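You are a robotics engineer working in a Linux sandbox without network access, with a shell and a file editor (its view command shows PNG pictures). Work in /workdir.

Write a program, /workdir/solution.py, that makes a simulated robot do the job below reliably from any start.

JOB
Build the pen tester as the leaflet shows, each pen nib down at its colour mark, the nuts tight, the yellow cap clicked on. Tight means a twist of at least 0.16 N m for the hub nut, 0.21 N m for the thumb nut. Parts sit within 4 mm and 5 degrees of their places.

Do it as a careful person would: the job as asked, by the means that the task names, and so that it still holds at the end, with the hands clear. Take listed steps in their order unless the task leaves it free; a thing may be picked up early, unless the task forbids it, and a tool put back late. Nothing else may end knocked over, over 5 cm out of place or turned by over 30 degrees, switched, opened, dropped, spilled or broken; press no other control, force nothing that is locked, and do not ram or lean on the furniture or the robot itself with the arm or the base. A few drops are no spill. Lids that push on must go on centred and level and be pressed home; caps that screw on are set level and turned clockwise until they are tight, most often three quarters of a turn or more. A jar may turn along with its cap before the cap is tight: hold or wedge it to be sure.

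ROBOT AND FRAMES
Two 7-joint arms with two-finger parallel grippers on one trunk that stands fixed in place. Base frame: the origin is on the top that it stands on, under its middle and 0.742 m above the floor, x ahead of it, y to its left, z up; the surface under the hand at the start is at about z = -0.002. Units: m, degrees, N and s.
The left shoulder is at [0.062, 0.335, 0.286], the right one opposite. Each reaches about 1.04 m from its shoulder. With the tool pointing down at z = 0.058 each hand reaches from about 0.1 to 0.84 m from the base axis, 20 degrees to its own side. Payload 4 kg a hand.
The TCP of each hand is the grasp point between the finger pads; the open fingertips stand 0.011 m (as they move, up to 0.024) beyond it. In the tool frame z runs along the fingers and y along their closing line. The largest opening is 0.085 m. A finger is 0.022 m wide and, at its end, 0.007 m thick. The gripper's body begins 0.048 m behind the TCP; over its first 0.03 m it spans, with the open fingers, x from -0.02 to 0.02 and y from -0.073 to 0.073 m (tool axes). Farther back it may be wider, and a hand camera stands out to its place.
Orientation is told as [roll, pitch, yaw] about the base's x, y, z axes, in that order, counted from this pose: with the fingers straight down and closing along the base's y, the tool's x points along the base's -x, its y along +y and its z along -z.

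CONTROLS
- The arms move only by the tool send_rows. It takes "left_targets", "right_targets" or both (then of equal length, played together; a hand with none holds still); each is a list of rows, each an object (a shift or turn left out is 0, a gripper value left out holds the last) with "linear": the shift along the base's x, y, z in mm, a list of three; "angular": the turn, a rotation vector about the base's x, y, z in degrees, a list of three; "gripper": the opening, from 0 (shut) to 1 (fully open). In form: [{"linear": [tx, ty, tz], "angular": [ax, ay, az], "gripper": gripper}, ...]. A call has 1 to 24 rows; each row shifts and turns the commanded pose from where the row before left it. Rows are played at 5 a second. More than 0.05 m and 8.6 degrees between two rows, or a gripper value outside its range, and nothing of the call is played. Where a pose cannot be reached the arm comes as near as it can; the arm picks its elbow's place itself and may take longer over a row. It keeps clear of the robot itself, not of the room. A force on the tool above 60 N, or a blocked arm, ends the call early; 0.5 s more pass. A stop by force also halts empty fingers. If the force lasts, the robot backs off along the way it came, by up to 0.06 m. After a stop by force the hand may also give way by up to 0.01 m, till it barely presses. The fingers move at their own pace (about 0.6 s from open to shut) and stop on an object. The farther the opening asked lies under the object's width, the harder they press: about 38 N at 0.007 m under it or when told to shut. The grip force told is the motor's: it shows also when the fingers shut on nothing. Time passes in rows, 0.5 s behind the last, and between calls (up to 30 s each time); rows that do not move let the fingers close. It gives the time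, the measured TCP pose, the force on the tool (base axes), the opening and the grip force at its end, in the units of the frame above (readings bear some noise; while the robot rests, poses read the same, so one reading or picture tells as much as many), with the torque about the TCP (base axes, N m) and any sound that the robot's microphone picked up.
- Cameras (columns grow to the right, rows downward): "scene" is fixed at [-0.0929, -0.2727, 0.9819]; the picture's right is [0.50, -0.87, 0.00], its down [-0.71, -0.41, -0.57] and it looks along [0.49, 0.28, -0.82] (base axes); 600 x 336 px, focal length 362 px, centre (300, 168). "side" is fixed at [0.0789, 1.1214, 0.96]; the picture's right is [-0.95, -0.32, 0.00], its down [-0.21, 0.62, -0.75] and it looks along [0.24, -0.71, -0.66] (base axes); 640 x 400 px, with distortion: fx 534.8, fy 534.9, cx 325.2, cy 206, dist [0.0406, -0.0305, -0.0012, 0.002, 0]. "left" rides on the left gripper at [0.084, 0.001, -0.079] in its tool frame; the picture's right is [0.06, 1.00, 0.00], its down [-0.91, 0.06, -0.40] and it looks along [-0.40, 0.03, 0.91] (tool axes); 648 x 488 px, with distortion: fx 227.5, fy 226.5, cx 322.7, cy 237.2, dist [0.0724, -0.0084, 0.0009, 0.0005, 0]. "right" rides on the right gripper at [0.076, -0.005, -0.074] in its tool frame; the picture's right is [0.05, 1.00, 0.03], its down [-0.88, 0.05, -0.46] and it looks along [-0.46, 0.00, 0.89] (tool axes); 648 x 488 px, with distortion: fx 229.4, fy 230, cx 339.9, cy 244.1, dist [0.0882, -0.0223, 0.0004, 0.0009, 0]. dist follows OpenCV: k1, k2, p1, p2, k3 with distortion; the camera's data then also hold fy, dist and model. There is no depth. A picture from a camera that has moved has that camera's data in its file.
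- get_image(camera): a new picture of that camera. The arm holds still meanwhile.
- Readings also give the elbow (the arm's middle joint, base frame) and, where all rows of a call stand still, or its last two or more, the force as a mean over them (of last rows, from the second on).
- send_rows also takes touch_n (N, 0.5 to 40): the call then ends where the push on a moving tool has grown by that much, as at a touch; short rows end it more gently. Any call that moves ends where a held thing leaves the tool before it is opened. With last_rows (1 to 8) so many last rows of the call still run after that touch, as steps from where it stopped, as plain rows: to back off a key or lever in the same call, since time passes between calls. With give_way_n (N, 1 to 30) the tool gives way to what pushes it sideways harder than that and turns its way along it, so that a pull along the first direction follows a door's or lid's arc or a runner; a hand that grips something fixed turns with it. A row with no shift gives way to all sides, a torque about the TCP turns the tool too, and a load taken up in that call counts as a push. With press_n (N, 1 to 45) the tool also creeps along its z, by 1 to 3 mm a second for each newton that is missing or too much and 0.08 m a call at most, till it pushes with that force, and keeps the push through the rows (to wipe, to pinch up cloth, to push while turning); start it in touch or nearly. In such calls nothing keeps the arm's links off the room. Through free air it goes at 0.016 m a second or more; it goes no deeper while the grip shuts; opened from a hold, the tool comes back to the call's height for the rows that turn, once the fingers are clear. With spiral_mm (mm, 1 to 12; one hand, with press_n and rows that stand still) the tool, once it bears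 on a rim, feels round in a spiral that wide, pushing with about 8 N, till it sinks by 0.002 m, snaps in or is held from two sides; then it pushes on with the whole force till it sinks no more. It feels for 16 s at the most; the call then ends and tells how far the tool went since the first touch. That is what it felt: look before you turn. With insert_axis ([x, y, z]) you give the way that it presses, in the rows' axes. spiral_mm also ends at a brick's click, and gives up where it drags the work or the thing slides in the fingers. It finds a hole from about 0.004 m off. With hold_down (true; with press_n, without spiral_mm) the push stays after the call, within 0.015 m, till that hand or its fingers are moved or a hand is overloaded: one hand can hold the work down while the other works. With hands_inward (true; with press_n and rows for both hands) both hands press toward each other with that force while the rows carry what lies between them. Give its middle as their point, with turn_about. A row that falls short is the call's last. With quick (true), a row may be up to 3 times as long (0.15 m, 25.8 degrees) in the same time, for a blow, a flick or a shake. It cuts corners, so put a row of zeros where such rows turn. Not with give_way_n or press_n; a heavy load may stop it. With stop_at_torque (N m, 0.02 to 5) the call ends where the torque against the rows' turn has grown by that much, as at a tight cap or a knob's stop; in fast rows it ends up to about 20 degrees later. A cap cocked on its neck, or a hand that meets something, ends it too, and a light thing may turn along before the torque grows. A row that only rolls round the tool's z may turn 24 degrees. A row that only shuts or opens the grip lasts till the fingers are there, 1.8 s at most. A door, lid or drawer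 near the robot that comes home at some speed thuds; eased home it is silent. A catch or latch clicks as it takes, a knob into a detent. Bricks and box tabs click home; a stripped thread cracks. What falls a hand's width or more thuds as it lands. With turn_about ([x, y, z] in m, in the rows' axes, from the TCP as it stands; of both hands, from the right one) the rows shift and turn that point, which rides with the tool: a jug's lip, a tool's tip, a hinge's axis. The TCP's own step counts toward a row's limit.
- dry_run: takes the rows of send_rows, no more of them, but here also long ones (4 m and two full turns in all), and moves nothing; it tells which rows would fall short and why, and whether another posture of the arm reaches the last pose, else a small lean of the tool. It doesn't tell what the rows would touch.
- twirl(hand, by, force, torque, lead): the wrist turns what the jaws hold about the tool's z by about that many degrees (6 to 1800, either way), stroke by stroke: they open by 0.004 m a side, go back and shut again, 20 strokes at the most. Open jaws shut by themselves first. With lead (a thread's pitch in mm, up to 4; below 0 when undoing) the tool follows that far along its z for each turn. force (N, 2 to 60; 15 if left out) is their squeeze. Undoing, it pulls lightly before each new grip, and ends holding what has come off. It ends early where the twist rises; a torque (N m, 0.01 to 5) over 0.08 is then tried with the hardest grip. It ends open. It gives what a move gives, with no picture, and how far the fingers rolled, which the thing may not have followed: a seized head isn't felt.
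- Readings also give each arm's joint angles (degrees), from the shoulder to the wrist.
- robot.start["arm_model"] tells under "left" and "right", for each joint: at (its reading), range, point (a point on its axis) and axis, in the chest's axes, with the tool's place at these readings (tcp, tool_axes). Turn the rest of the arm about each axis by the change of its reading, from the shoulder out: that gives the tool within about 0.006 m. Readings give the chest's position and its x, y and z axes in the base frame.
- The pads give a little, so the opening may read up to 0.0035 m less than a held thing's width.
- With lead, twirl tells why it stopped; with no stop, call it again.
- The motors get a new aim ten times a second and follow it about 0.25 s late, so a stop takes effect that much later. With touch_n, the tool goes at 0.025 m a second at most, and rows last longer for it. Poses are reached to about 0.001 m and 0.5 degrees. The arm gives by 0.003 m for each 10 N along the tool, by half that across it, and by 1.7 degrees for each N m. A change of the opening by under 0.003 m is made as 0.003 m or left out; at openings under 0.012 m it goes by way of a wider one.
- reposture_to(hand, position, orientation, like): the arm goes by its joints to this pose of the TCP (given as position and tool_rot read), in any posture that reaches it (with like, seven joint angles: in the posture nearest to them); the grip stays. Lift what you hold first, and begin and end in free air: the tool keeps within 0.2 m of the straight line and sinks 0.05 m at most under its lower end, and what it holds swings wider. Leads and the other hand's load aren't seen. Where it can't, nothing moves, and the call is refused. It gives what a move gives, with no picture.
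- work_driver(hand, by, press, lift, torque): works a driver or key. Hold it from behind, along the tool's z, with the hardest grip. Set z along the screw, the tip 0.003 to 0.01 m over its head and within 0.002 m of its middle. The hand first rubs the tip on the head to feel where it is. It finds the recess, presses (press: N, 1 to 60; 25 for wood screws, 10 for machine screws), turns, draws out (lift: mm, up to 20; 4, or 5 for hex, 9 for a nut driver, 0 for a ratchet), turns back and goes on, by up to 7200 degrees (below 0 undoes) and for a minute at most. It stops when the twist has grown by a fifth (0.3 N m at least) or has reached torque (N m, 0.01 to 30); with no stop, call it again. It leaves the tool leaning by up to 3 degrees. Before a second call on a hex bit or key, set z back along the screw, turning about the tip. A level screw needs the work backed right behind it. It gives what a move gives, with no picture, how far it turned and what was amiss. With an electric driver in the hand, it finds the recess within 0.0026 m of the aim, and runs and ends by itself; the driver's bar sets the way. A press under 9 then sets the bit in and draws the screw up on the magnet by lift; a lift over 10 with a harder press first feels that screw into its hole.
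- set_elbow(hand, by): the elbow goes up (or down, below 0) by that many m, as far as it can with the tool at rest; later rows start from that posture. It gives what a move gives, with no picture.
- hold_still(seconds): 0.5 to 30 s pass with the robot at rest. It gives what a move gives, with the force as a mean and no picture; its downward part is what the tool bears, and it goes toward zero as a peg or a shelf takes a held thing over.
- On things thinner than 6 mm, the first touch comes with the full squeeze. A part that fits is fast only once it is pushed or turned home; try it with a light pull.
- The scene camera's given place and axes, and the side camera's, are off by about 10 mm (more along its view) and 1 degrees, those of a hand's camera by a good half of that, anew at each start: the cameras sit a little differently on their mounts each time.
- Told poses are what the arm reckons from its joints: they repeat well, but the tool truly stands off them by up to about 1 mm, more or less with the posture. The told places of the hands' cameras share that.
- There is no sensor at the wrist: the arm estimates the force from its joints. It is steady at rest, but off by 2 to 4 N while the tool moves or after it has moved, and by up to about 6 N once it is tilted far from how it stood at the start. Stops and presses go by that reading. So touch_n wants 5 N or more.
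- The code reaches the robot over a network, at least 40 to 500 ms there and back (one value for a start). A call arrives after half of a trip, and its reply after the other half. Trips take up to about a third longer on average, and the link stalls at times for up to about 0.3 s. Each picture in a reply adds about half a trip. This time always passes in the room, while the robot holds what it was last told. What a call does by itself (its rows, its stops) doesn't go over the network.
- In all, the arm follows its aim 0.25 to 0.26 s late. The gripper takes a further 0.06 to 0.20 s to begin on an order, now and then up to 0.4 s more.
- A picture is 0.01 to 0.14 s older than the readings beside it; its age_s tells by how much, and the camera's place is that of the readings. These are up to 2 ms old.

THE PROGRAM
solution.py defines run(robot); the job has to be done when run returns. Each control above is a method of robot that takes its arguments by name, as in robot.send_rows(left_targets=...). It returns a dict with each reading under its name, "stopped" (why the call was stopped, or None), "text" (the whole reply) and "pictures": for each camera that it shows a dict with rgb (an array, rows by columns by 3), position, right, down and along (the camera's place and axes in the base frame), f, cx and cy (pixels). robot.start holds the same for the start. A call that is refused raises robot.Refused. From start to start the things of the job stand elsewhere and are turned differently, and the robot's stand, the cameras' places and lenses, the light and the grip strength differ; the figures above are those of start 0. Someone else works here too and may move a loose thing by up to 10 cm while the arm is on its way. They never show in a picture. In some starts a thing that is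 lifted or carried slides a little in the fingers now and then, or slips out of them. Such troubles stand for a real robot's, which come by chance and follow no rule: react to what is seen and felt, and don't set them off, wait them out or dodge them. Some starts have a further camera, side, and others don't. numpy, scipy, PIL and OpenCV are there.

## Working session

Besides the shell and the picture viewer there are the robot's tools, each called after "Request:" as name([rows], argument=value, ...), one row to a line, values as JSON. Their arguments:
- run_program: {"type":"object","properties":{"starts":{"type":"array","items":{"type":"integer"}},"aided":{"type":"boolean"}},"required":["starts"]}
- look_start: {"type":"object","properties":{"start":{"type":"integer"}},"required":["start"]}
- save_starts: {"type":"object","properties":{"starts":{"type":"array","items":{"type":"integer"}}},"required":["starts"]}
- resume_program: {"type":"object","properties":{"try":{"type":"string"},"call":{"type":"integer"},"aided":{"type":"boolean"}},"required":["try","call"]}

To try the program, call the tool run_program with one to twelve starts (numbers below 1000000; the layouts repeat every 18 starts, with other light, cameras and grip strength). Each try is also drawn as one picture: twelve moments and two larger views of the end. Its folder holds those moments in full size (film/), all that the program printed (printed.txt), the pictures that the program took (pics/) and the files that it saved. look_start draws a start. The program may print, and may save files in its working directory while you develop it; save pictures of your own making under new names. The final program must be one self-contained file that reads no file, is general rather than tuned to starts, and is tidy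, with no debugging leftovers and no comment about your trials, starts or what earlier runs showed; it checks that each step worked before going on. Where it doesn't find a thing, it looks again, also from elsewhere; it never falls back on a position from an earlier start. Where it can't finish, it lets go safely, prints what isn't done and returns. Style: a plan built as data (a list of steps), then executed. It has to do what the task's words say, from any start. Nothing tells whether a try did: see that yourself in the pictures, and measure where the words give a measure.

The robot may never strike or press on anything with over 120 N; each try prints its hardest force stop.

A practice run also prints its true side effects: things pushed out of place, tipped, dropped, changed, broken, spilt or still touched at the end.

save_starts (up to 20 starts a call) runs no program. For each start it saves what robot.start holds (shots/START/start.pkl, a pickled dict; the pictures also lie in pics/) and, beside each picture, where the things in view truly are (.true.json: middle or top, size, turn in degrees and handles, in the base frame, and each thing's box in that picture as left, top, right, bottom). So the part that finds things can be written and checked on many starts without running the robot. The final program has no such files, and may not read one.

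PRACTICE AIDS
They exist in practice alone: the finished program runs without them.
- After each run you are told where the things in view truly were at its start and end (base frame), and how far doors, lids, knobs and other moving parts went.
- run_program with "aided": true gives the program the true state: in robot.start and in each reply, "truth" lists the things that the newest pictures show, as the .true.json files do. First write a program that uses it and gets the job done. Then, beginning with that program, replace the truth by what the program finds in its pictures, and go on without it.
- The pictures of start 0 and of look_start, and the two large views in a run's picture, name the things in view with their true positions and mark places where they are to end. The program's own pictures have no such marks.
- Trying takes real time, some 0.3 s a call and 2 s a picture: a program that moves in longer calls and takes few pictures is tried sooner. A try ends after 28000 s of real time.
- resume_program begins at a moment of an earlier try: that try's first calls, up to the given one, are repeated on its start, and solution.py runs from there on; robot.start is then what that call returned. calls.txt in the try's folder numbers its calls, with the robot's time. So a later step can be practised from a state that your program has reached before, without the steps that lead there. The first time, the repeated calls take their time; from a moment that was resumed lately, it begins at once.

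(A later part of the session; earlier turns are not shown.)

```bash
cd /workdir && cat src/35_part.py src/40_bench.py
```

```text
# ---------------------------------------------------------------------------
# Parts
# ---------------------------------------------------------------------------

def colour_is(tones, colour):
    """Which tones are nearer to this colour than to any other."""
    gaps = np.linalg.norm((tones[..., None, :] - np.array(list(COLOURS.values()))) * [0.5, 1, 0.7], axis=-1)
    return gaps.argmin(-1) == list(COLOURS).index(colour)


class Part:
    """A part of the kit. `top` is the middle of its top face and its z axis points out of that face."""

    def __init__(self, kind, scale, top, axes=np.eye(3), colour=None):
        self.kind, self.scale, self.shape = kind, scale, KINDS[kind]
        self.top, self.axes = np.array(top, float), np.array(axes, float)
        self.colour = colour or self.shape.colour
        radii, ends = scale * np.array(self.shape.body).T
        self.sections = list(zip(radii, [0.0, *ends], ends))
        self.radius, self.height = radii[0], ends[-1]
        self.reversible = self.shape.top == self.shape.bottom
        self.name = f"{self.colour} pen" if kind == "pen" else kind

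    def put(self, top, axes):
        return Part(self.kind, self.scale, top, axes, self.colour)

    def moved(self, shift, turn=(0.0, 0.0, 0.0)):
        return self.put(self.top + shift, cv2.Rodrigues(np.array(turn, float))[0] @ self.axes)

    def flipped(self):
        return self.put(self.below(self.height), self.axes * [1, -1, -1])

    def resting(self, place, yaw, lean):
        """The part resting on a level support, its middle over the place."""
        part = self.put(place, turned(yaw, lean))
        return part.moved(place - [*part.middle[:2], part.lowest])

    def below(self, depth):
        return self.top - depth * self.axes[:, 2]

    @property
    def middle(self):
        return self.below(self.height / 2)

    @property
    def lean(self):
        return math.degrees(math.acos(np.clip(self.axes[2, 2], -1, 1)))

    @property
    def lowest(self):
        return min(self.below(depth)[2] - radius * math.sin(math.radians(self.lean))
                   for radius, *depths in self.sections for depth in depths)

    @property
    def lies(self):
        return 30 < self.lean < 150

    @property
    def lying_lean(self):
        return 80.0 if self.kind == "bush" else 90.0

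    def leans(self, fallen):
        """The leans at which it stands by itself, or lies as well."""
        standing = [] if self.kind == "pen" else [0.0] if self.reversible or self.kind == "plate" else [0.0, 180.0]
        return standing + [self.lying_lean] * (fallen and self.kind not in ("plate", "bridge"))

    def has_room(self, solids):
        return all(solid.distance(self.middle) > 0.7 * min(self.radius, self.height / 2) for solid in solids)

    def solids(self, margin=0.0):
        if self.kind == "bridge":
            half = np.array([BRIDGE_LENGTH * self.scale / 2, self.radius, self.height / 2])
            return [Solid(self.middle, half + margin, 0, self.axes)]
        return [Solid(self.below((a + b) / 2), (0, 0, (b - a) / 2 + margin), radius + margin, self.axes)
                for radius, a, b in self.sections]

    def balls(self):
        """Balls [x, y, z, radius] that fill the part."""
        if self.kind == "bridge":
            points = rectangle(self.middle, self.axes, BRIDGE_LENGTH * self.scale, 2 * self.radius - 0.012)[0]
            return np.column_stack([points, np.full(len(points), self.height / 2)])[::3]
        rings = [circle(self.below(depth), ring, self.axes, 3 + int(ring / 0.003))[0]
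                 for radius, a, b in self.sections for depth in np.arange(b - 0.003, a, -0.02)
                 for ring in np.linspace(radius - 0.003, 0, 2 + int(radius / 0.04))]
        return np.array([(*point, 0.003) for ring in rings for point in ring])

    def face(self, upper=True):
        """The edges on its top or its bottom face."""
        centre = self.below(0.0 if upper else self.height)
        if self.kind == "bridge":
            holes = [circle(centre + x * self.scale * self.axes[:, 0], radius * self.scale, self.axes, 24)
                     for x, radius in BRIDGE_HOLES]
            return joined([rectangle(centre, self.axes, BRIDGE_LENGTH * self.scale, 2 * self.radius), *holes])
        return joined(circle(centre, radius * self.scale, self.axes, count)
                      for radius, count in zip(self.shape.top if upper else self.shape.bottom, (48, 32)))

    def sides(self, eye):
        """The edges of its round body: each section's two flanks as seen from the eye, and its rims."""
        edges, axis = [], self.axes[:, 2]
        toward = eye - self.top - axis * ((eye - self.top) @ axis)
        for radius, a, b in self.sections:
            near = min(0.95, radius / max(np.linalg.norm(toward), 1e-6))
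            for side in (-1, 1):
                out = radius * (near * unit(toward) + side * math.sqrt(1 - near ** 2) * np.cross(axis, unit(toward)))
                edges.append(segment(self.below(a) + out, self.below(b) + out, 2 + int((b - a) / 0.002)))
            if b < self.height:
                edges.append(circle(self.below(b), radius, self.axes, 32))
        return joined(edges)

    def outline(self, eye, whole):
        """Edges to look for: those of the whole part, or just the clear ones on its upper side."""
        if whole and self.kind not in ("bridge", "plate"):
            return joined([self.face(True), self.face(False), self.sides(eye)])
        if self.kind == "plate":
            radius, depth, _ = self.sections[1]
            return joined([self.face(True), circle(self.below(depth), radius, self.axes, 96)])
        return self.face(self.axes[2, 2] > 0)

    def skin(self):
        """Points of its surface that show its colour, and the surface's normals there."""
        radius, _, end = self.sections[0]
        axis, out = self.axes[:, 2], circle(0, 1, self.axes, 16)[0]
        if self.kind == "pen":
            return joined((self.below(share * end) + radius * out, out) for share in (0.08, 0.13, 0.18, 0.23))
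        rings = [(self.top + 0.8 * radius * out, axis + 0 * out),
                 (self.below(self.height) + 0.8 * self.sections[-1][0] * out, -axis + 0 * out)]
        return joined(rings * (self.kind != "wheel")
                      + [(self.below(share * end) + radius * out, out) for share in (0.35, 0.65)])

    def tones(self, views, solids=()):
        """The tones of the skin that faces the cameras."""
        points, normals = self.skin()
        return np.concatenate([view.tones(points)[((unit(view.eye - points) * normals).sum(1) > 0.25)
                                                  & view.shows(points) & ~hidden(view.eye, points, solids)]
                               for view in views])

    def in_sight(self, eye, whole, solids=()):
        points, tangents = self.outline(eye, whole)
        free = ~hidden(eye, points, [*solids, *self.solids(-0.0004)])
        return points[free], tangents[free]

    def best_views(self, views, solids=(), count=3):
        """The nearest views that have it in plain sight."""
        spots = (self.middle + self.skin()[0][::4]) / 2 if self.lies else self.face(self.lean < 90)[0][::4]
        good = (view for view in sorted(views, key=lambda view: np.linalg.norm(view.eye - self.middle))
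                if unit(view.eye - self.middle)[2] > 0.4 and view.shows(spots).mean() > 0.6
                and (view.shows(spots) & ~hidden(view.eye, spots, solids)).mean() > 0.6)
        return list(itertools.islice(good, count))

    def nudged(self, views, reach, frame=np.eye(3), whole=None, solids=(), step=0.0007):
        """The part at the shift, within `reach` along each of the frame's axes, that suits the pictures best."""
        ticks = [step * np.arange(-round(far / step), round(far / step) + 1) for far in reach]
        shifts = np.array(list(itertools.product(*ticks))) @ frame.T
        score = -0.06 * np.linalg.norm(shifts, axis=1) / max(reach)
        for view in views:
            points, tangents = self.in_sight(view.eye, self.lies if whole is None else whole, solids)
            if len(points) > 8:
                score += view.edge_score(points + shifts[:, None], tangents) / len(views)
        return self.moved(shifts[score.argmax()])

    def fitted(self, views, spread, frame=np.eye(3), whole=None, solids=(), reaches=(3, 2, 1.5, 1)):
        """The part laid onto the pictures' edges; `spread` limits its shifts and turns along the frame's axes."""
        whole = self.lies if whole is None else whole
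        change, _ = fit_outline(
            views, lambda p, eye: self.moved(frame @ p[:3], frame @ p[3:]).outline(eye, whole),
            np.zeros(6), np.maximum(spread, 1e-7), reaches, [*solids, *self.solids(-0.0004)])
        return self.moved(frame @ change[:3], frame @ change[3:])

    def edge_score(self, view, whole, solids=()):
        points, tangents = self.in_sight(view.eye, whole, solids)
        return view.edge_score(points, tangents) if len(points) > 8 else 0.0

    def likeness(self, views, solids=()):
        """How surely the pictures show this part just here and this way up, from about 0 to 1."""
        if not views:
            return 0.0
        shape = np.mean([self.edge_score(view, self.lies, solids) for view in views])
        for radius in self.shape.bottom[len(self.shape.top):]:
            bore = circle(self.top, radius * self.scale, self.axes)
            shape -= 0.5 * max(0.0, np.mean([view.edge_score(*bore) * (unit(view.eye - self.top) @ self.axes[:, 2] > 0.3)
                                             for view in views]))
        fitting = colour_is(self.tones(views, solids), self.colour)
        return shape * min(1.0, (2 * fitting.sum() + 1) / (len(fitting) + 1))
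# ---------------------------------------------------------------------------
# The workplace
# ---------------------------------------------------------------------------

def largest_patch(mask, least_width):
    mask = cv2.morphologyEx(mask.astype(np.uint8), cv2.MORPH_OPEN,
                            cv2.getStructuringElement(cv2.MORPH_ELLIPSE, (least_width, least_width)))
    count, labels, sizes, _ = cv2.connectedComponentsWithStats(mask)
    return labels == (1 + sizes[1:, cv2.CC_STAT_AREA].argmax() if count > 1 else 1)


def like_table(tones):
    return (np.abs(tones[..., 1]) < 0.1) & (np.abs(tones[..., 2] - 0.05) < 0.14) & (tones[..., 0] != 0)


class Bench:
    """What is known of the table, the tester's base, the leaflet and the parts."""

    def __init__(self, views):
        spots = calibrate(views)
        balance(views)
        self.find_base(views)
        self.leaflet = self.find_leaflet(views, spots)
        if (self.leaflet[0].centre - self.origin) @ self.axes[:, 1] < 0:
            self.axes = self.axes @ turned(180)
        self.table = self.find_table(views)
        self.rack, self.missing, self.loose, self.built = [], [], [], {}

    def at(self, x, y, z=0.0):
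        """A point given in the kit's nominal measures from the middle of the base's top."""
        return self.origin + self.axes @ [x, y, z] * self.scale

    @property
    def level(self):
        return self.origin[2] - BASE_SIZE[2] * self.scale

    def find_base(self, views):
        grid = Grid((0.35, 0), (0.5, 0.9), 0.004)
        blueness = -grid.tones(views, BASE_SIZE[2])[..., 1:].sum(-1)
        cells = grid.cells(BASE_SIZE[2])[largest_patch(blueness > 0.75 * cv2.blur(blueness, (31, 31)).max(), 17)]
        (x, y), (length, width), yaw = cv2.minAreaRect(cells[:, :2].astype(np.float32))
        guess = [x, y, BASE_SIZE[2] - 0.005, yaw + 90 * (length < width), (length + width + 0.006) / BASE_SIZE[:2].sum()]
        found, quality = fit_outline(views, lambda p, eye: rectangle(p[:3], turned(p[3]), *BASE_SIZE[:2] * p[4]),
                                     guess, [0.005, 0.005, 0.005, 2, 0.02], (5, 3, 2, 1.5))
        if quality < 0.2 or abs(found[4] - 1) > 0.15:
            raise Setback("the tester's base was not found")
        self.origin, self.axes, self.scale = found[:3], turned(found[3]), found[4]

    def measure_base(self, views):
        """Take the base's exact place and size from close pictures of its pins."""
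        def rim(p, eye):
            return rectangle(p[:3], turned(p[3]), *BASE_SIZE[:2] * p[4])

        def tips(p, eye):
            return joined(Part("pin", p[4], p[:3] + turned(p[3]) @ pin * p[4]).face() for pin in PINS.values())

        found = [*self.origin, bearing(self.axes[:, 0]), self.scale]
        for outline in (rim, tips):
            found, quality = fit_outline(views, outline, found, [0.002, 0.002, 0.003, 0.5, 0.01], (4, 3, 2, 1.5, 1))
        if quality < 0.25:
            raise Setback("the pins on the base were not found")
        self.origin, self.axes, self.scale = found[:3], turned(found[3]), found[4]
        self.table.centre[2] = self.level - self.table.half[2]

    def find_leaflet(self, views, spots):
        """The leaflet with its stand, from the sloping plane that its printed spots lie in."""
        spots = spots[spots[:, 2] > self.level + 0.02]
        if len(spots) < 20:
            raise Setback("the leaflet was not found")
        a, b, c = np.random.default_rng(0).choice(spots, (3, 300))
        normals = unit(np.cross(b - a, c - a))
        near = np.abs(np.einsum("pij,pj->pi", spots - a[:, None], normals)) < 0.004
        spots = spots[near[np.argmax(near.sum(1) * (np.abs(np.abs(normals[:, 2]) - 0.5) < 0.35))]]
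        middle = np.median(spots, 0)
        normal = np.linalg.svd(spots - spots.mean(0), full_matrices=False)[2][2]
        normal *= np.sign(normal[2])
        middle += normal * ((spots.mean(0) - middle) @ normal)
        across = unit(np.cross(UP, normal))
        axes = np.column_stack([across, np.cross(normal, across), normal])
        foot = middle - axes[:, 1] * (middle[2] - self.level) / axes[2, 1]
        offsets = np.arange(-0.5, 0.5, 0.004)
        strip = foot + offsets[:, None, None] * across + np.linspace(0.01, 0.05, 6)[:, None] * axes[:, 1]
        votes = sum((view.shows(strip) * (1 - 2 * like_table(view.tones(strip)))).sum(1) for view in views)
        total = np.cumsum(np.where(votes > 0, 1, -4))
        half = len(offsets) // 2
        left, right = offsets[total[:half].argmin()], offsets[half + total[half:].argmax()] + 0.004
        length = (right - left) / math.sqrt(2) + 0.01
        if not 0.2 < length < 0.45:
            raise Setback("the leaflet's outline is unclear")
        return [Solid(foot + axes @ [(left + right) / 2, length / 2, -depth * length / 2],
                      ((right - left) / 2, share * length / 2, depth * length / 2), 0, axes)
                for share, depth in ((1.0, 0.2), (0.75, 0.5), (0.4, 0.85))]

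    def find_table(self, views):
        grid = Grid(self.origin, (1.2, 0.8), 0.005, self.axes)
        bare = largest_patch(like_table(grid.tones(views, self.level)), 5)
        ends = [np.flatnonzero(bare.sum(axis) > 0.2 * bare.sum(axis).max())[[0, -1]] for axis in (0, 1)]
        low, high = grid.points(*ends, self.level - 0.5)
        return Solid((low + high) / 2, (high - low) @ self.axes / 2 + 0.5 * UP, 0, self.axes)

    def find_rack(self):
        pens = [part.top for part in self.loose if part.kind == "pen" and not part.lies]
        if len(pens) == 3 and not self.rack:
            centre = [*np.mean(pens, 0)[:2], self.level]
            self.rack = [Solid(centre, self.scale * np.array(half), 0, self.axes) for half in RACK_HALVES]

    def base(self):
        return Solid(self.at(0, 0, -BASE_SIZE[2] / 2), BASE_SIZE * self.scale / 2, 0, self.axes)

    def pins(self):
        return [Solid.rod(self.at(x, y), self.at(x, y, z), 0.0045 * self.scale) for x, y, z in PINS.values()]

    def fixtures(self):
        """All that stays where it is. Walls are taken to stand behind the table and near its ends."""
        (length, depth, _), centre = self.table.half, self.table.centre
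        walls = [Solid(centre + self.axes @ place, (1, 1, 2), 0, self.axes)
                 for place in ((0, depth + 1.005, 0), (length + 1.2, 0, 0), (-length - 1.2, 0, 0))]
        lugs = Solid(self.at(0, 0, -BASE_SIZE[2]), (BASE_SIZE[0] * self.scale / 2 + 0.024, 0.012, 0.007), 0, self.axes)
        return [*walls, self.base(), lugs, *self.pins(), *self.leaflet, *self.rack, *stand_solids()]

    def solids(self, *left_out):
        return self.fixtures() + [solid for part in (*self.loose, *self.built.values()) if part not in left_out
                                  for solid in part.solids()]

    def supports(self):
        """The level faces on which a part may come to rest."""
        return [self.table, self.base()] + [part.solids()[-1] for part in (*self.loose, *self.built.values())
                                            if part.kind in ("plate", "bridge")]

    def lose(self, part):
        """Note that the part is no longer where it was thought to be."""
        self.loose = [other for other in self.loose if other is not part]
        self.missing.append(part)

    def ground(self, height=0.0):
        return Solid((0, 0, self.level + height - 1), (3, 3, 1))

    def free_cells(self, step=0.04):
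        """Places on the table that no fixture covers and that an arm may reach."""
        cells = Grid(self.table.centre, self.table.half[:2], step, self.axes).cells(self.level + 0.015).reshape(-1, 3)
        reach = np.min([np.linalg.norm((cells - shoulder)[:, :2], axis=1) for shoulder in SHOULDER.values()], 0)
        return cells[(self.table.distance(cells - 0.1 * UP) < -0.01) & (reach < 0.82)
                     & (np.min([solid.distance(cells) for solid in self.fixtures()], 0) > 0.012)]
```

```bash
cd /workdir && cat src/45_search.py src/50_crew.py src/dev.py exp/e10.py lib.py fake.py
```

```text
# ---------------------------------------------------------------------------
# Finding parts in pictures
# ---------------------------------------------------------------------------

def sightings(views, model, lean, level):
    """Places where one of the pictures may show the model resting at that lean on that level, best first."""
    first = model.resting(level * UP, 0, lean)
    reach = BRIDGE_LENGTH / 2 if model.kind == "bridge" else first.lies * max(model.height / 2, 0.015)
    shapes = [model.resting(level * UP, yaw, lean) for yaw in np.linspace(0, 360, 1 + int(1400 * reach), endpoint=False)]
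    z = first.middle[2] if first.lies else level + model.height
    outlines = [shape.in_sight((z + 0.3) * UP, shape.lies) for shape in shapes]
    found = []
    for view in views:
        half = np.clip(0.38, 1.1 * (view.eye[2] - z), 1.8 * (view.eye[2] - z))
        if half < 0.05:
            continue
        grid = Grid(view.eye, (half, half), half / (127 if reach > 0.03 else 255))
        edges = grid.edges(view, z)
        scores = np.array([grid.matches(edges, *outline) for outline in outlines])
        best = scores.max(0)
        for row, column in np.argwhere((best == cv2.dilate(best, np.ones((15, 15)))) & (best > 0.17)):
            shape = shapes[scores[:, row, column].argmax()]
            found.append((best[row, column], shape.moved(grid.points(column, row, 0.0)), view))
    return [(part, view) for _, part, view in sorted(found, key=lambda item: -item[0])]


def confirmed(sighted, views, support, solids, most=14):
    """The sightings on the support that hold up in further pictures, as (likeness, part)."""
    tried, found = [], []
    for part, view in sighted:
        if (len(tried) == most or any(np.linalg.norm(part.top - top) < 0.005 for top in tried)
                or support.distance(np.array([*part.middle[:2], support.centre[2]])) > 0
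                or not part.has_room(solids) or part.likeness([view]) < 0.15):
            continue
        tried.append(part.top)
        best = part.best_views(views, solids)
        if len(best) > 1:
            turn = 0.1 * (part.lies or part.kind == "bridge")
            for way_up in [part] + [part.flipped()] * (part.lies and len(part.sections) == 1 and not part.reversible):
                way_up = way_up.fitted(best, [0.002, 0.002, 0.0002, 0, 0, turn], solids=solids)
                found.append((way_up.likeness(best, solids), way_up))
    return found


def find_parts(bench, views, fallen):
    """Enter the missing parts that the pictures show: standing ones, or `fallen` ones as well."""
    solids, found = bench.solids(), []
    for model in {part.name: part for part in bench.missing}.values():
        if model.kind == "pen":
            found += confirmed(sightings(views, model, 0, bench.level + RACK_FLOOR * bench.scale), views,
                               bench.table, [solid for solid in solids if solid not in bench.rack])
        for support, lean in itertools.product(bench.supports() if fallen else [bench.table], model.leans(fallen)):
            found += confirmed(sightings(views, model, lean, support.ceiling), views, support, solids)
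    entered = []
    for likeness, part in sorted(found, key=lambda item: -item[0]):
        wanted = [model for model in bench.missing if model.name == part.name]
        if likeness > 0.25: print('   cand', part.name, round(likeness, 2), part.middle, round(part.lean), bool(wanted), part.has_room(entered))  # DEV
        if likeness > 0.33 and wanted and part.has_room(entered):
            bench.missing.remove(min(wanted, key=lambda model: np.linalg.norm(model.top - part.top)))
            bench.loose.append(part)
            entered += part.solids()
    bench.find_rack()
# ---------------------------------------------------------------------------
# Both arms at the bench: getting about and looking
# ---------------------------------------------------------------------------

def effort(arm, poses):
    """Roughly the seconds that the arm needs to get to each pose."""
    here = posture(arm.hand, arm.pose)[0]
    return np.abs(posture(arm.hand, poses)[0] - here).max(-1) / 40


class Crew:
    """The two arms. One works while the other waits out of its way."""

    def __init__(self, robot):
        self.arms = sorted((Arm(robot, hand) for hand in SIDE), key=lambda arm: SIDE[arm.hand] * arm.pose[1])
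        self.active, self.bench, self.surveyed = None, None, False

    def other(self, arm):
        return self.arms[arm is self.arms[0]]

    def body(self, arm):
        _, elbow, wrist, _ = posture(arm.hand, arm.pose)
        return [Solid.rod(SHOULDER[arm.hand], elbow, 0.07), Solid.rod(elbow, wrist, 0.07),
                Solid.rod(backed(arm.pose, 0.37)[:3], backed(arm.pose, -0.03)[:3], 0.11)]

    def room(self, *left_out):
        """What an arm keeps away from; till the parts are found, all that is lower than a standing pen."""
        return self.bench.solids(*left_out) + [self.bench.ground(0.0 if self.surveyed else 0.16)]

    def use(self, arm):
        """Make room for this arm by drawing the other one back to its own side."""
        idle = self.other(arm)
        if self.active is not arm:
            twist = np.clip(to_polar(idle.hand, idle.pose)[3], -100, 100)
            rests = from_polar(idle.hand, [(SIDE[idle.hand] * out, radius, 0.37, turn, 0)
                                           for out in (75, 100, 50, 125, 25, 0, -20)
                                           for turn in (twist, 0) for radius in (0.25, 0.22)])
            self.travel(idle, rests[self.gaps(idle, rests, idle.balls(), self.room()) > 0.045])
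        self.active = arm

    def gaps(self, arm, poses, balls, solids):
        """The clearance at each pose, or -1 where the joints cannot take it."""
        gaps = np.full(len(poses), -1.0)
        able = posture(arm.hand, poses)[3] > 0
        if able.any():
            gaps[able] = clearance(*arm_balls(arm.hand, poses[able], balls), solids)
        return gaps

    def travel(self, arm, goals, opening=None):
        """Go to the first of these poses that has a clear route."""
        solids = self.room() + self.body(self.other(arm))
        balls = arm.balls() if opening is None else np.concatenate([arm.balls(), hand_balls(opening)])
        for goal in goals[:6]:
            route = find_route(arm.hand, arm.pose, goal, balls, solids)
            if route is not None:
                return arm.follow(route, solids, opening)
        raise Setback("there is no clear way for the arm")

    def look_round(self, station):
        """Pictures from high up near the robot, while each hand turns and nods on the spot."""
        def pose(arm, twist, tilt):
            centre = station * np.array([1, SIDE[arm.hand], 1])
            return pose_for(centre, [0, 0, -0.15], wrap(bearing(centre - SHOULDER[arm.hand]) + 180 + twist), tilt)

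        views, ends = [], {}
        for arm in self.arms:
            if arm.pose[2] < 0.35:
                arm.line(shifted(arm.pose, (0.36 - arm.pose[2]) * UP), 0.03)
            twist = to_polar(arm.hand, arm.pose)[3]
            ends[arm] = math.copysign(140, twist)
            stops = np.array([to_polar(arm.hand, on) for on in np.linspace(arm.pose, pose(arm, ends[arm], 0), 5)])
            stops[:, 3] = np.linspace(twist, ends[arm], 5)
            arm.follow(swing(arm.hand, stops), [])
        for arm in self.arms:
            views.append(arm.picture())
            for twist, tilt in zip(np.linspace(ends[arm], -ends[arm], 7)[1:], (24, -12, 24, -12, 24, 0)):
                arm.follow(swing(arm.hand, [to_polar(arm.hand, p) for p in (arm.pose, pose(arm, twist, tilt))]), [])
                views.append(arm.picture())
        return views

    def look_at(self, point, distance, side=UP, earlier=()):
        """A picture of the point from about that far and that side, from elsewhere than the earlier views."""
        yaws, tilts = (a.ravel() for a in np.meshgrid(np.arange(0, 360, 15), (-30, -15, 0, 15, 30, 45)))
        poses = np.concatenate([pose_for(point, CAMERA + far * distance * turned(0, off)[:, 2], yaws, tilts)
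                                for off in (5, -15) for far in (1.0, 1.3)])
        eyes = poses[:, :3] + tool_axes(poses) @ CAMERA
        cost = 8 * np.linalg.norm(unit(eyes - point) - unit(side), axis=1) + 20 * np.linalg.norm(eyes - point, axis=1)
        for view in earlier:
            cost += 20 * np.maximum(0, 0.5 - np.linalg.norm(eyes - view.eye, axis=1) / distance)
        cost += 20 * hidden(eyes, point, [s for s in self.bench.solids() if s.distance(point) > 0.002])
        costs = np.array([np.where(self.gaps(arm, poses, arm.balls(), self.room()) > 0.035,
                                   cost + effort(arm, poses) + 6 * (arm is not self.active), np.inf)
                          for arm in self.arms])
        best = costs.min(1).argmin()
        if np.isinf(costs[best].min()):
            raise Setback("no hand gets a view of that place")
        self.use(self.arms[best])
        order = np.argsort(costs[best])[:np.isfinite(costs[best]).sum()]
        self.travel(self.active, poses[order[::3]], FULL_OPENING)
        return self.active.picture()

    def tour(self, cells, distance, earlier=()):
        """Pictures that show each of the cells from close by, and from elsewhere than the earlier ones."""
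        views = []
        while len(cells):
            arm = self.active or self.arms[1]
            crowd = (np.linalg.norm(cells[:, None] - cells, axis=-1) < 0.5 * distance).sum(1)
            far = np.linalg.norm((cells - arm.pose[:3])[:, :2], axis=1) + (SIDE[arm.hand] * cells[:, 1] < 0)
            target = cells[np.argmax(crowd / (0.2 + far) ** 3)]
            seen = np.linalg.norm(cells - target, axis=1) < 0.25 * distance
            with contextlib.suppress(Setback):
                view = self.look_at(target, distance, earlier=[*earlier, *views])
                views.append(view)
                seen |= (view.shows(cells) & ~hidden(view.eye, cells, self.bench.solids())
                         & (np.linalg.norm(cells - view.eye, axis=1) < 1.4 * distance))
            cells = cells[~seen]
        return views


# ----- development harness (not part of the final program) -----
import pickle, time, traceback, zlib
np.set_printoptions(suppress=True, precision=4, linewidth=220)
import builtins
_LOG=[]
def print(*a,**k):
    if not _LOG: _LOG.append(open('log.txt','w'))
    builtins.print(*a,file=_LOG[0],flush=True)
class Recorder:
    def __init__(s, robot):
        s.robot=robot; s.start=robot.start; s.Refused=robot.Refused; s.log=[('start',{},robot.start)]; s.truth=robot.start.get('truth'); s.n=0; s.t=0
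    def __getattr__(s,name):
        if name.startswith('__'): raise AttributeError(name)
        def f(**k):
            s.n+=1
            try: r=getattr(s.robot,name)(**k)
            except s.Refused as e:
                s.log.append((name,k,str(e))); print(f'  #{s.n} {name} REFUSED {e}'); raise
            s.log.append((name,k,r))
            if name=='get_image': s.truth=r.get('truth'); print(f'  #{s.n} pic {k["camera"]}')
            elif name=='dry_run': print(f'  #{s.n} dry {r["text"][:200]}')
            else:
                h=k.get('hand') or ('left' if 'left_targets' in k else 'right'); s.t=r['t']
                rows=k.get(h+'_targets',[])
                d=np.sum([x.get('linear',[0,0,0]) for x in rows],0) if rows else ''
                o={a:b for a,b in k.items() if not a.endswith('targets') and a not in('hand','like','position','orientation')}
                g=[round(x['gripper']*85,1) for x in rows if 'gripper' in x][:1]
                extra=[l for l in r['text'].split('\n') if not l.startswith(('t:','left','right','chest'))]
                print(f"  #{s.n} t{r['t']} {h[0]} {name if name!='send_rows' else len(rows)} {np.round(d,1) if rows else ''} {g or ''} {o or ''} -> {r[h+'_position']} {r[h+'_tool_rot']} F{r[h+'_wrist_force']} M{r[h+'_moment'][2]} w{r[h+'_grip_width']} g{r[h+'_finger_force']} q{np.round(r[h+'_joint angles']).astype(int).tolist()} {extra or ''}")
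            return r
        return f
_run=run
def run(robot):
    global REC
    REC=Recorder(robot); t=time.time(); c=time.process_time()
    try: _run(REC)
    except Exception: print(traceback.format_exc()); builtins.print(traceback.format_exc()[-600:])
    finally:
        pickle.dump(REC.log,open('log.pkl','wb')); builtins.print('real',round(time.time()-t),'cpu',round(time.process_time()-c))
def run(robot):
    c=Crew(robot); V=c.look_round([0.29,0.17,0.51]); b=c.bench=Bench(V)
    E=c.tour(b.free_cells(),0.33); print('TOUR',len(E))
    W=[]
    for p in ('left stud','spindle','right stud','shaft'):
        W.append(c.look_at(b.at(*PINS[p][:2],0.1),0.17,earlier=W))
import glob,pickle,sys,time,types
for _f in sorted(glob.glob('/workdir/src/[0-9]*.py')): exec(compile(open(_f).read(),_f,'exec'))
np.set_printoptions(suppress=True,precision=4,linewidth=200)
from mont import mont
def plane(v,o,a,b,ra,rb,res,grid=0.01):
    A=np.arange(ra[0],ra[1],res);B=np.arange(rb[1],rb[0],-res)
    P=np.array(o)+A[None,:,None]*np.array(a)+B[:,None,None]*np.array(b)
    uv=v.project(P).astype(np.float32)
    im=cv2.remap(v.rgb[:,:,::-1].copy(),uv[...,0],uv[...,1],cv2.INTER_CUBIC)
    im=(255*(im/255.)**0.7).astype(np.uint8); o=im.copy()
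    for g in np.arange(np.ceil(ra[0]/grid),ra[1]/grid):
        x=int(round((g*grid-ra[0])/res)); cv2.line(o,(x,0),(x,9999),(0,255,255))
        if g%2==0: cv2.putText(im,str(int(round(g*grid*1000))),(x-8,10),0,0.35,(0,0,255))
    for g in np.arange(np.ceil(rb[0]/grid),rb[1]/grid):
        x=int(round((rb[1]-g*grid)/res)); cv2.line(o,(0,x),(9999,x),(0,255,255)); cv2.putText(im,str(int(round(g*grid*1000))),(0,x+3),0,0.35,(0,0,255))
    return cv2.addWeighted(im,0.85,o,0.15,0)
def elev(v,xy,ra,rb,res,grid=0.01):
    d=np.array([xy[0],xy[1],0])-v.eye; d[2]=0; d=unit(d)
    return plane(v,[xy[0],xy[1],0],np.cross(d,[0,0,1]),[0,0,1],ra,rb,res,grid)
def crop(v,P,half=40,z=4,pts=None):
    c=v.project(np.array(P,float)); M=np.array([[z,0,half*z-c[0]*z],[0,z,half*z-c[1]*z]])
    im=cv2.warpAffine(v.rgb[:,:,::-1].copy(),M,(int(2*half*z),)*2,flags=cv2.INTER_CUBIC)
    if pts is not None:
        for u,s in zip((v.project(pts)-c+half)*z,v.shows(pts)): cv2.circle(im,(int(round(u[0])),int(round(u[1]))),0,(0,255,0) if s else (0,0,255),1)
    return im
def load4():
    log=pickle.load(open('/workdir/runs/004_start3/log.pkl','rb')); y=pickle.load(open('/workdir/exp/fix4.pkl','rb'))
    tt={h:np.zeros(3,np.float32) for h in SIDE}; fix={'left':y[:6],'right':y[6:12]}
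    V=[View(l[2],types.SimpleNamespace(hand=l[0],camera_fix=fix[l[0]],table_tone=tt[l[0]],position=l[3],axes=Rotation.from_euler('xyz',l[4],degrees=True).as_matrix()@TOOL_DOWN,opening=0.085)) for l in log]
    for v,d in zip(V,y[14:].reshape(-1,3)): v.told_eye+=d
    return V
def loadlog(d,upto=None):
    log=pickle.load(open(f'/workdir/runs/{d}/log.pkl','rb'))
    arms={h:Arm(types.SimpleNamespace(start=log[0][2]),h) for h in SIDE}; V=[]
    for i,(n,k,r) in enumerate(log[:upto]):
        if n=='get_image':
            if k['camera'] in SIDE: V.append(View(r['pictures'][k['camera']],arms[k['camera']])); V[-1].n=i; V[-1].truth=r.get('truth')
        elif isinstance(r,dict) and 'left_position' in r:
            for a in arms.values(): a.reply=r
    return V
TRUE={0:(.274,-.002),1:(.281,-.003),2:(.308,-.002),3:(.308,-.004),4:(.279,-.003),5:(.296,0.),6:(.274,-.004),7:(.298,-.001),8:(.292,-.005),9:(.3,-.003),10:(.268,-.003),11:(.305,-.005),12:(.27,-.002),13:(.272,-.006),14:(.271,-.003),15:(.266,-.004),16:(.281,-.007),17:(.304,-.009)}
def things(V):
    T={}
    for v in V:
        for t in v.truth or []: T[(t['name'],tuple(np.round(t['centre'],2)))]=t
    return list(T.values())
def scene(s,run='012'):
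    import os
    f=f'/workdir/cache/{run}_{s}.pkl'; V=loadlog(f'{run}_start{s}')
    if not os.path.exists(f):
        B=Bench(V[:14]); calibrate(V); B.measure_base(V[-4:])
        pickle.dump((B,{v.hand:(v.fix,v.table_tone) for v in V}),open(f,'wb'))
    B,c=pickle.load(open(f,'rb'))
    for v in V: v.fix[:],v.table_tone[:]=c[v.hand]
    return V,B
NAME={'drive wheel':'wheel','thrust bearing':'bearing','test plate':'plate','pillar':'pillar','pen bridge':'bridge','guide bush':'bush','test pen':'pen','pen weight':'weight','shaft cap':'cap'}
"""Kinematic stand-in for planning checks: replays pictures by nearest pose."""
from lib import *
class Fake:
    class Refused(Exception): pass
    def __init__(s,d):
        s.log=pickle.load(open(f'/workdir/runs/{d}/log.pkl','rb')); s.start=s.log[0][2]; s.s=dict(s.start); s.t=0; s.pics=[l for l in s.log if l[0]=='get_image']; s.np=0
    def upd(s,h):
        r=s.s[h+'_tool_rot']; q,e,_,sl=posture(h,np.array([*s.s[h+'_position'],r[2],r[1]])); s.s[h+'_joint angles']=q; s.s[h+'_elbow']=e; s.s['stopped']=None; s.s['t']=s.t
    def send_rows(s,**k):
        for h in SIDE:
            for r in k.get(h+'_targets',[]):
                assert np.linalg.norm(r.get('linear',[0]))<=50
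                s.s[h+'_position']=np.array(s.s[h+'_position'])+np.array(r.get('linear',[0,0,0]))/1000
                s.s[h+'_tool_rot']=(Rotation.from_rotvec(r.get('angular',[0,0,0]),degrees=True)*Rotation.from_euler('xyz',s.s[h+'_tool_rot'],degrees=True)).as_euler('xyz',degrees=True)
                if 'gripper' in r: s.s[h+'_grip_width']=r['gripper']*.085
                s.t+=.2
            s.upd(h)
        s.t+=.8; return dict(s.s)
    def get_image(s,camera):
        s.np+=1
        if s.np<=14: return s.pics[s.np-1][2]
        a=Arm(types.SimpleNamespace(start=s.start),camera); b=Arm(types.SimpleNamespace(start=s.s),camera); p=dict(s.start['pictures'][camera]); R=b.axes@a.axes.T
        p['position']=b.position+R@(p['position']-a.position)
        for n in('right','down','along'): p[n]=R@p[n]
        return {'pictures':{camera:p}}
if __name__=='__main__':
  for d in ['011_start18','011_start20','011_start34']:
    f=Fake(d); c=Crew(f); c.look_round([0.29,0.17,0.51]); b=c.bench=Bench(loadlog(d)); t=time.time(); print(d,f.t)
    E=[]
    for k in range(2):
        V=c.tour(b.free_cells(),0.33,E); E+=V
        print(len(V),' '.join(f"{v.hand[0]}{v.eye[0]:.2f},{v.eye[1]:.2f},{v.eye[2]:.2f}" for v in V),f.t,time.time()-t)
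```

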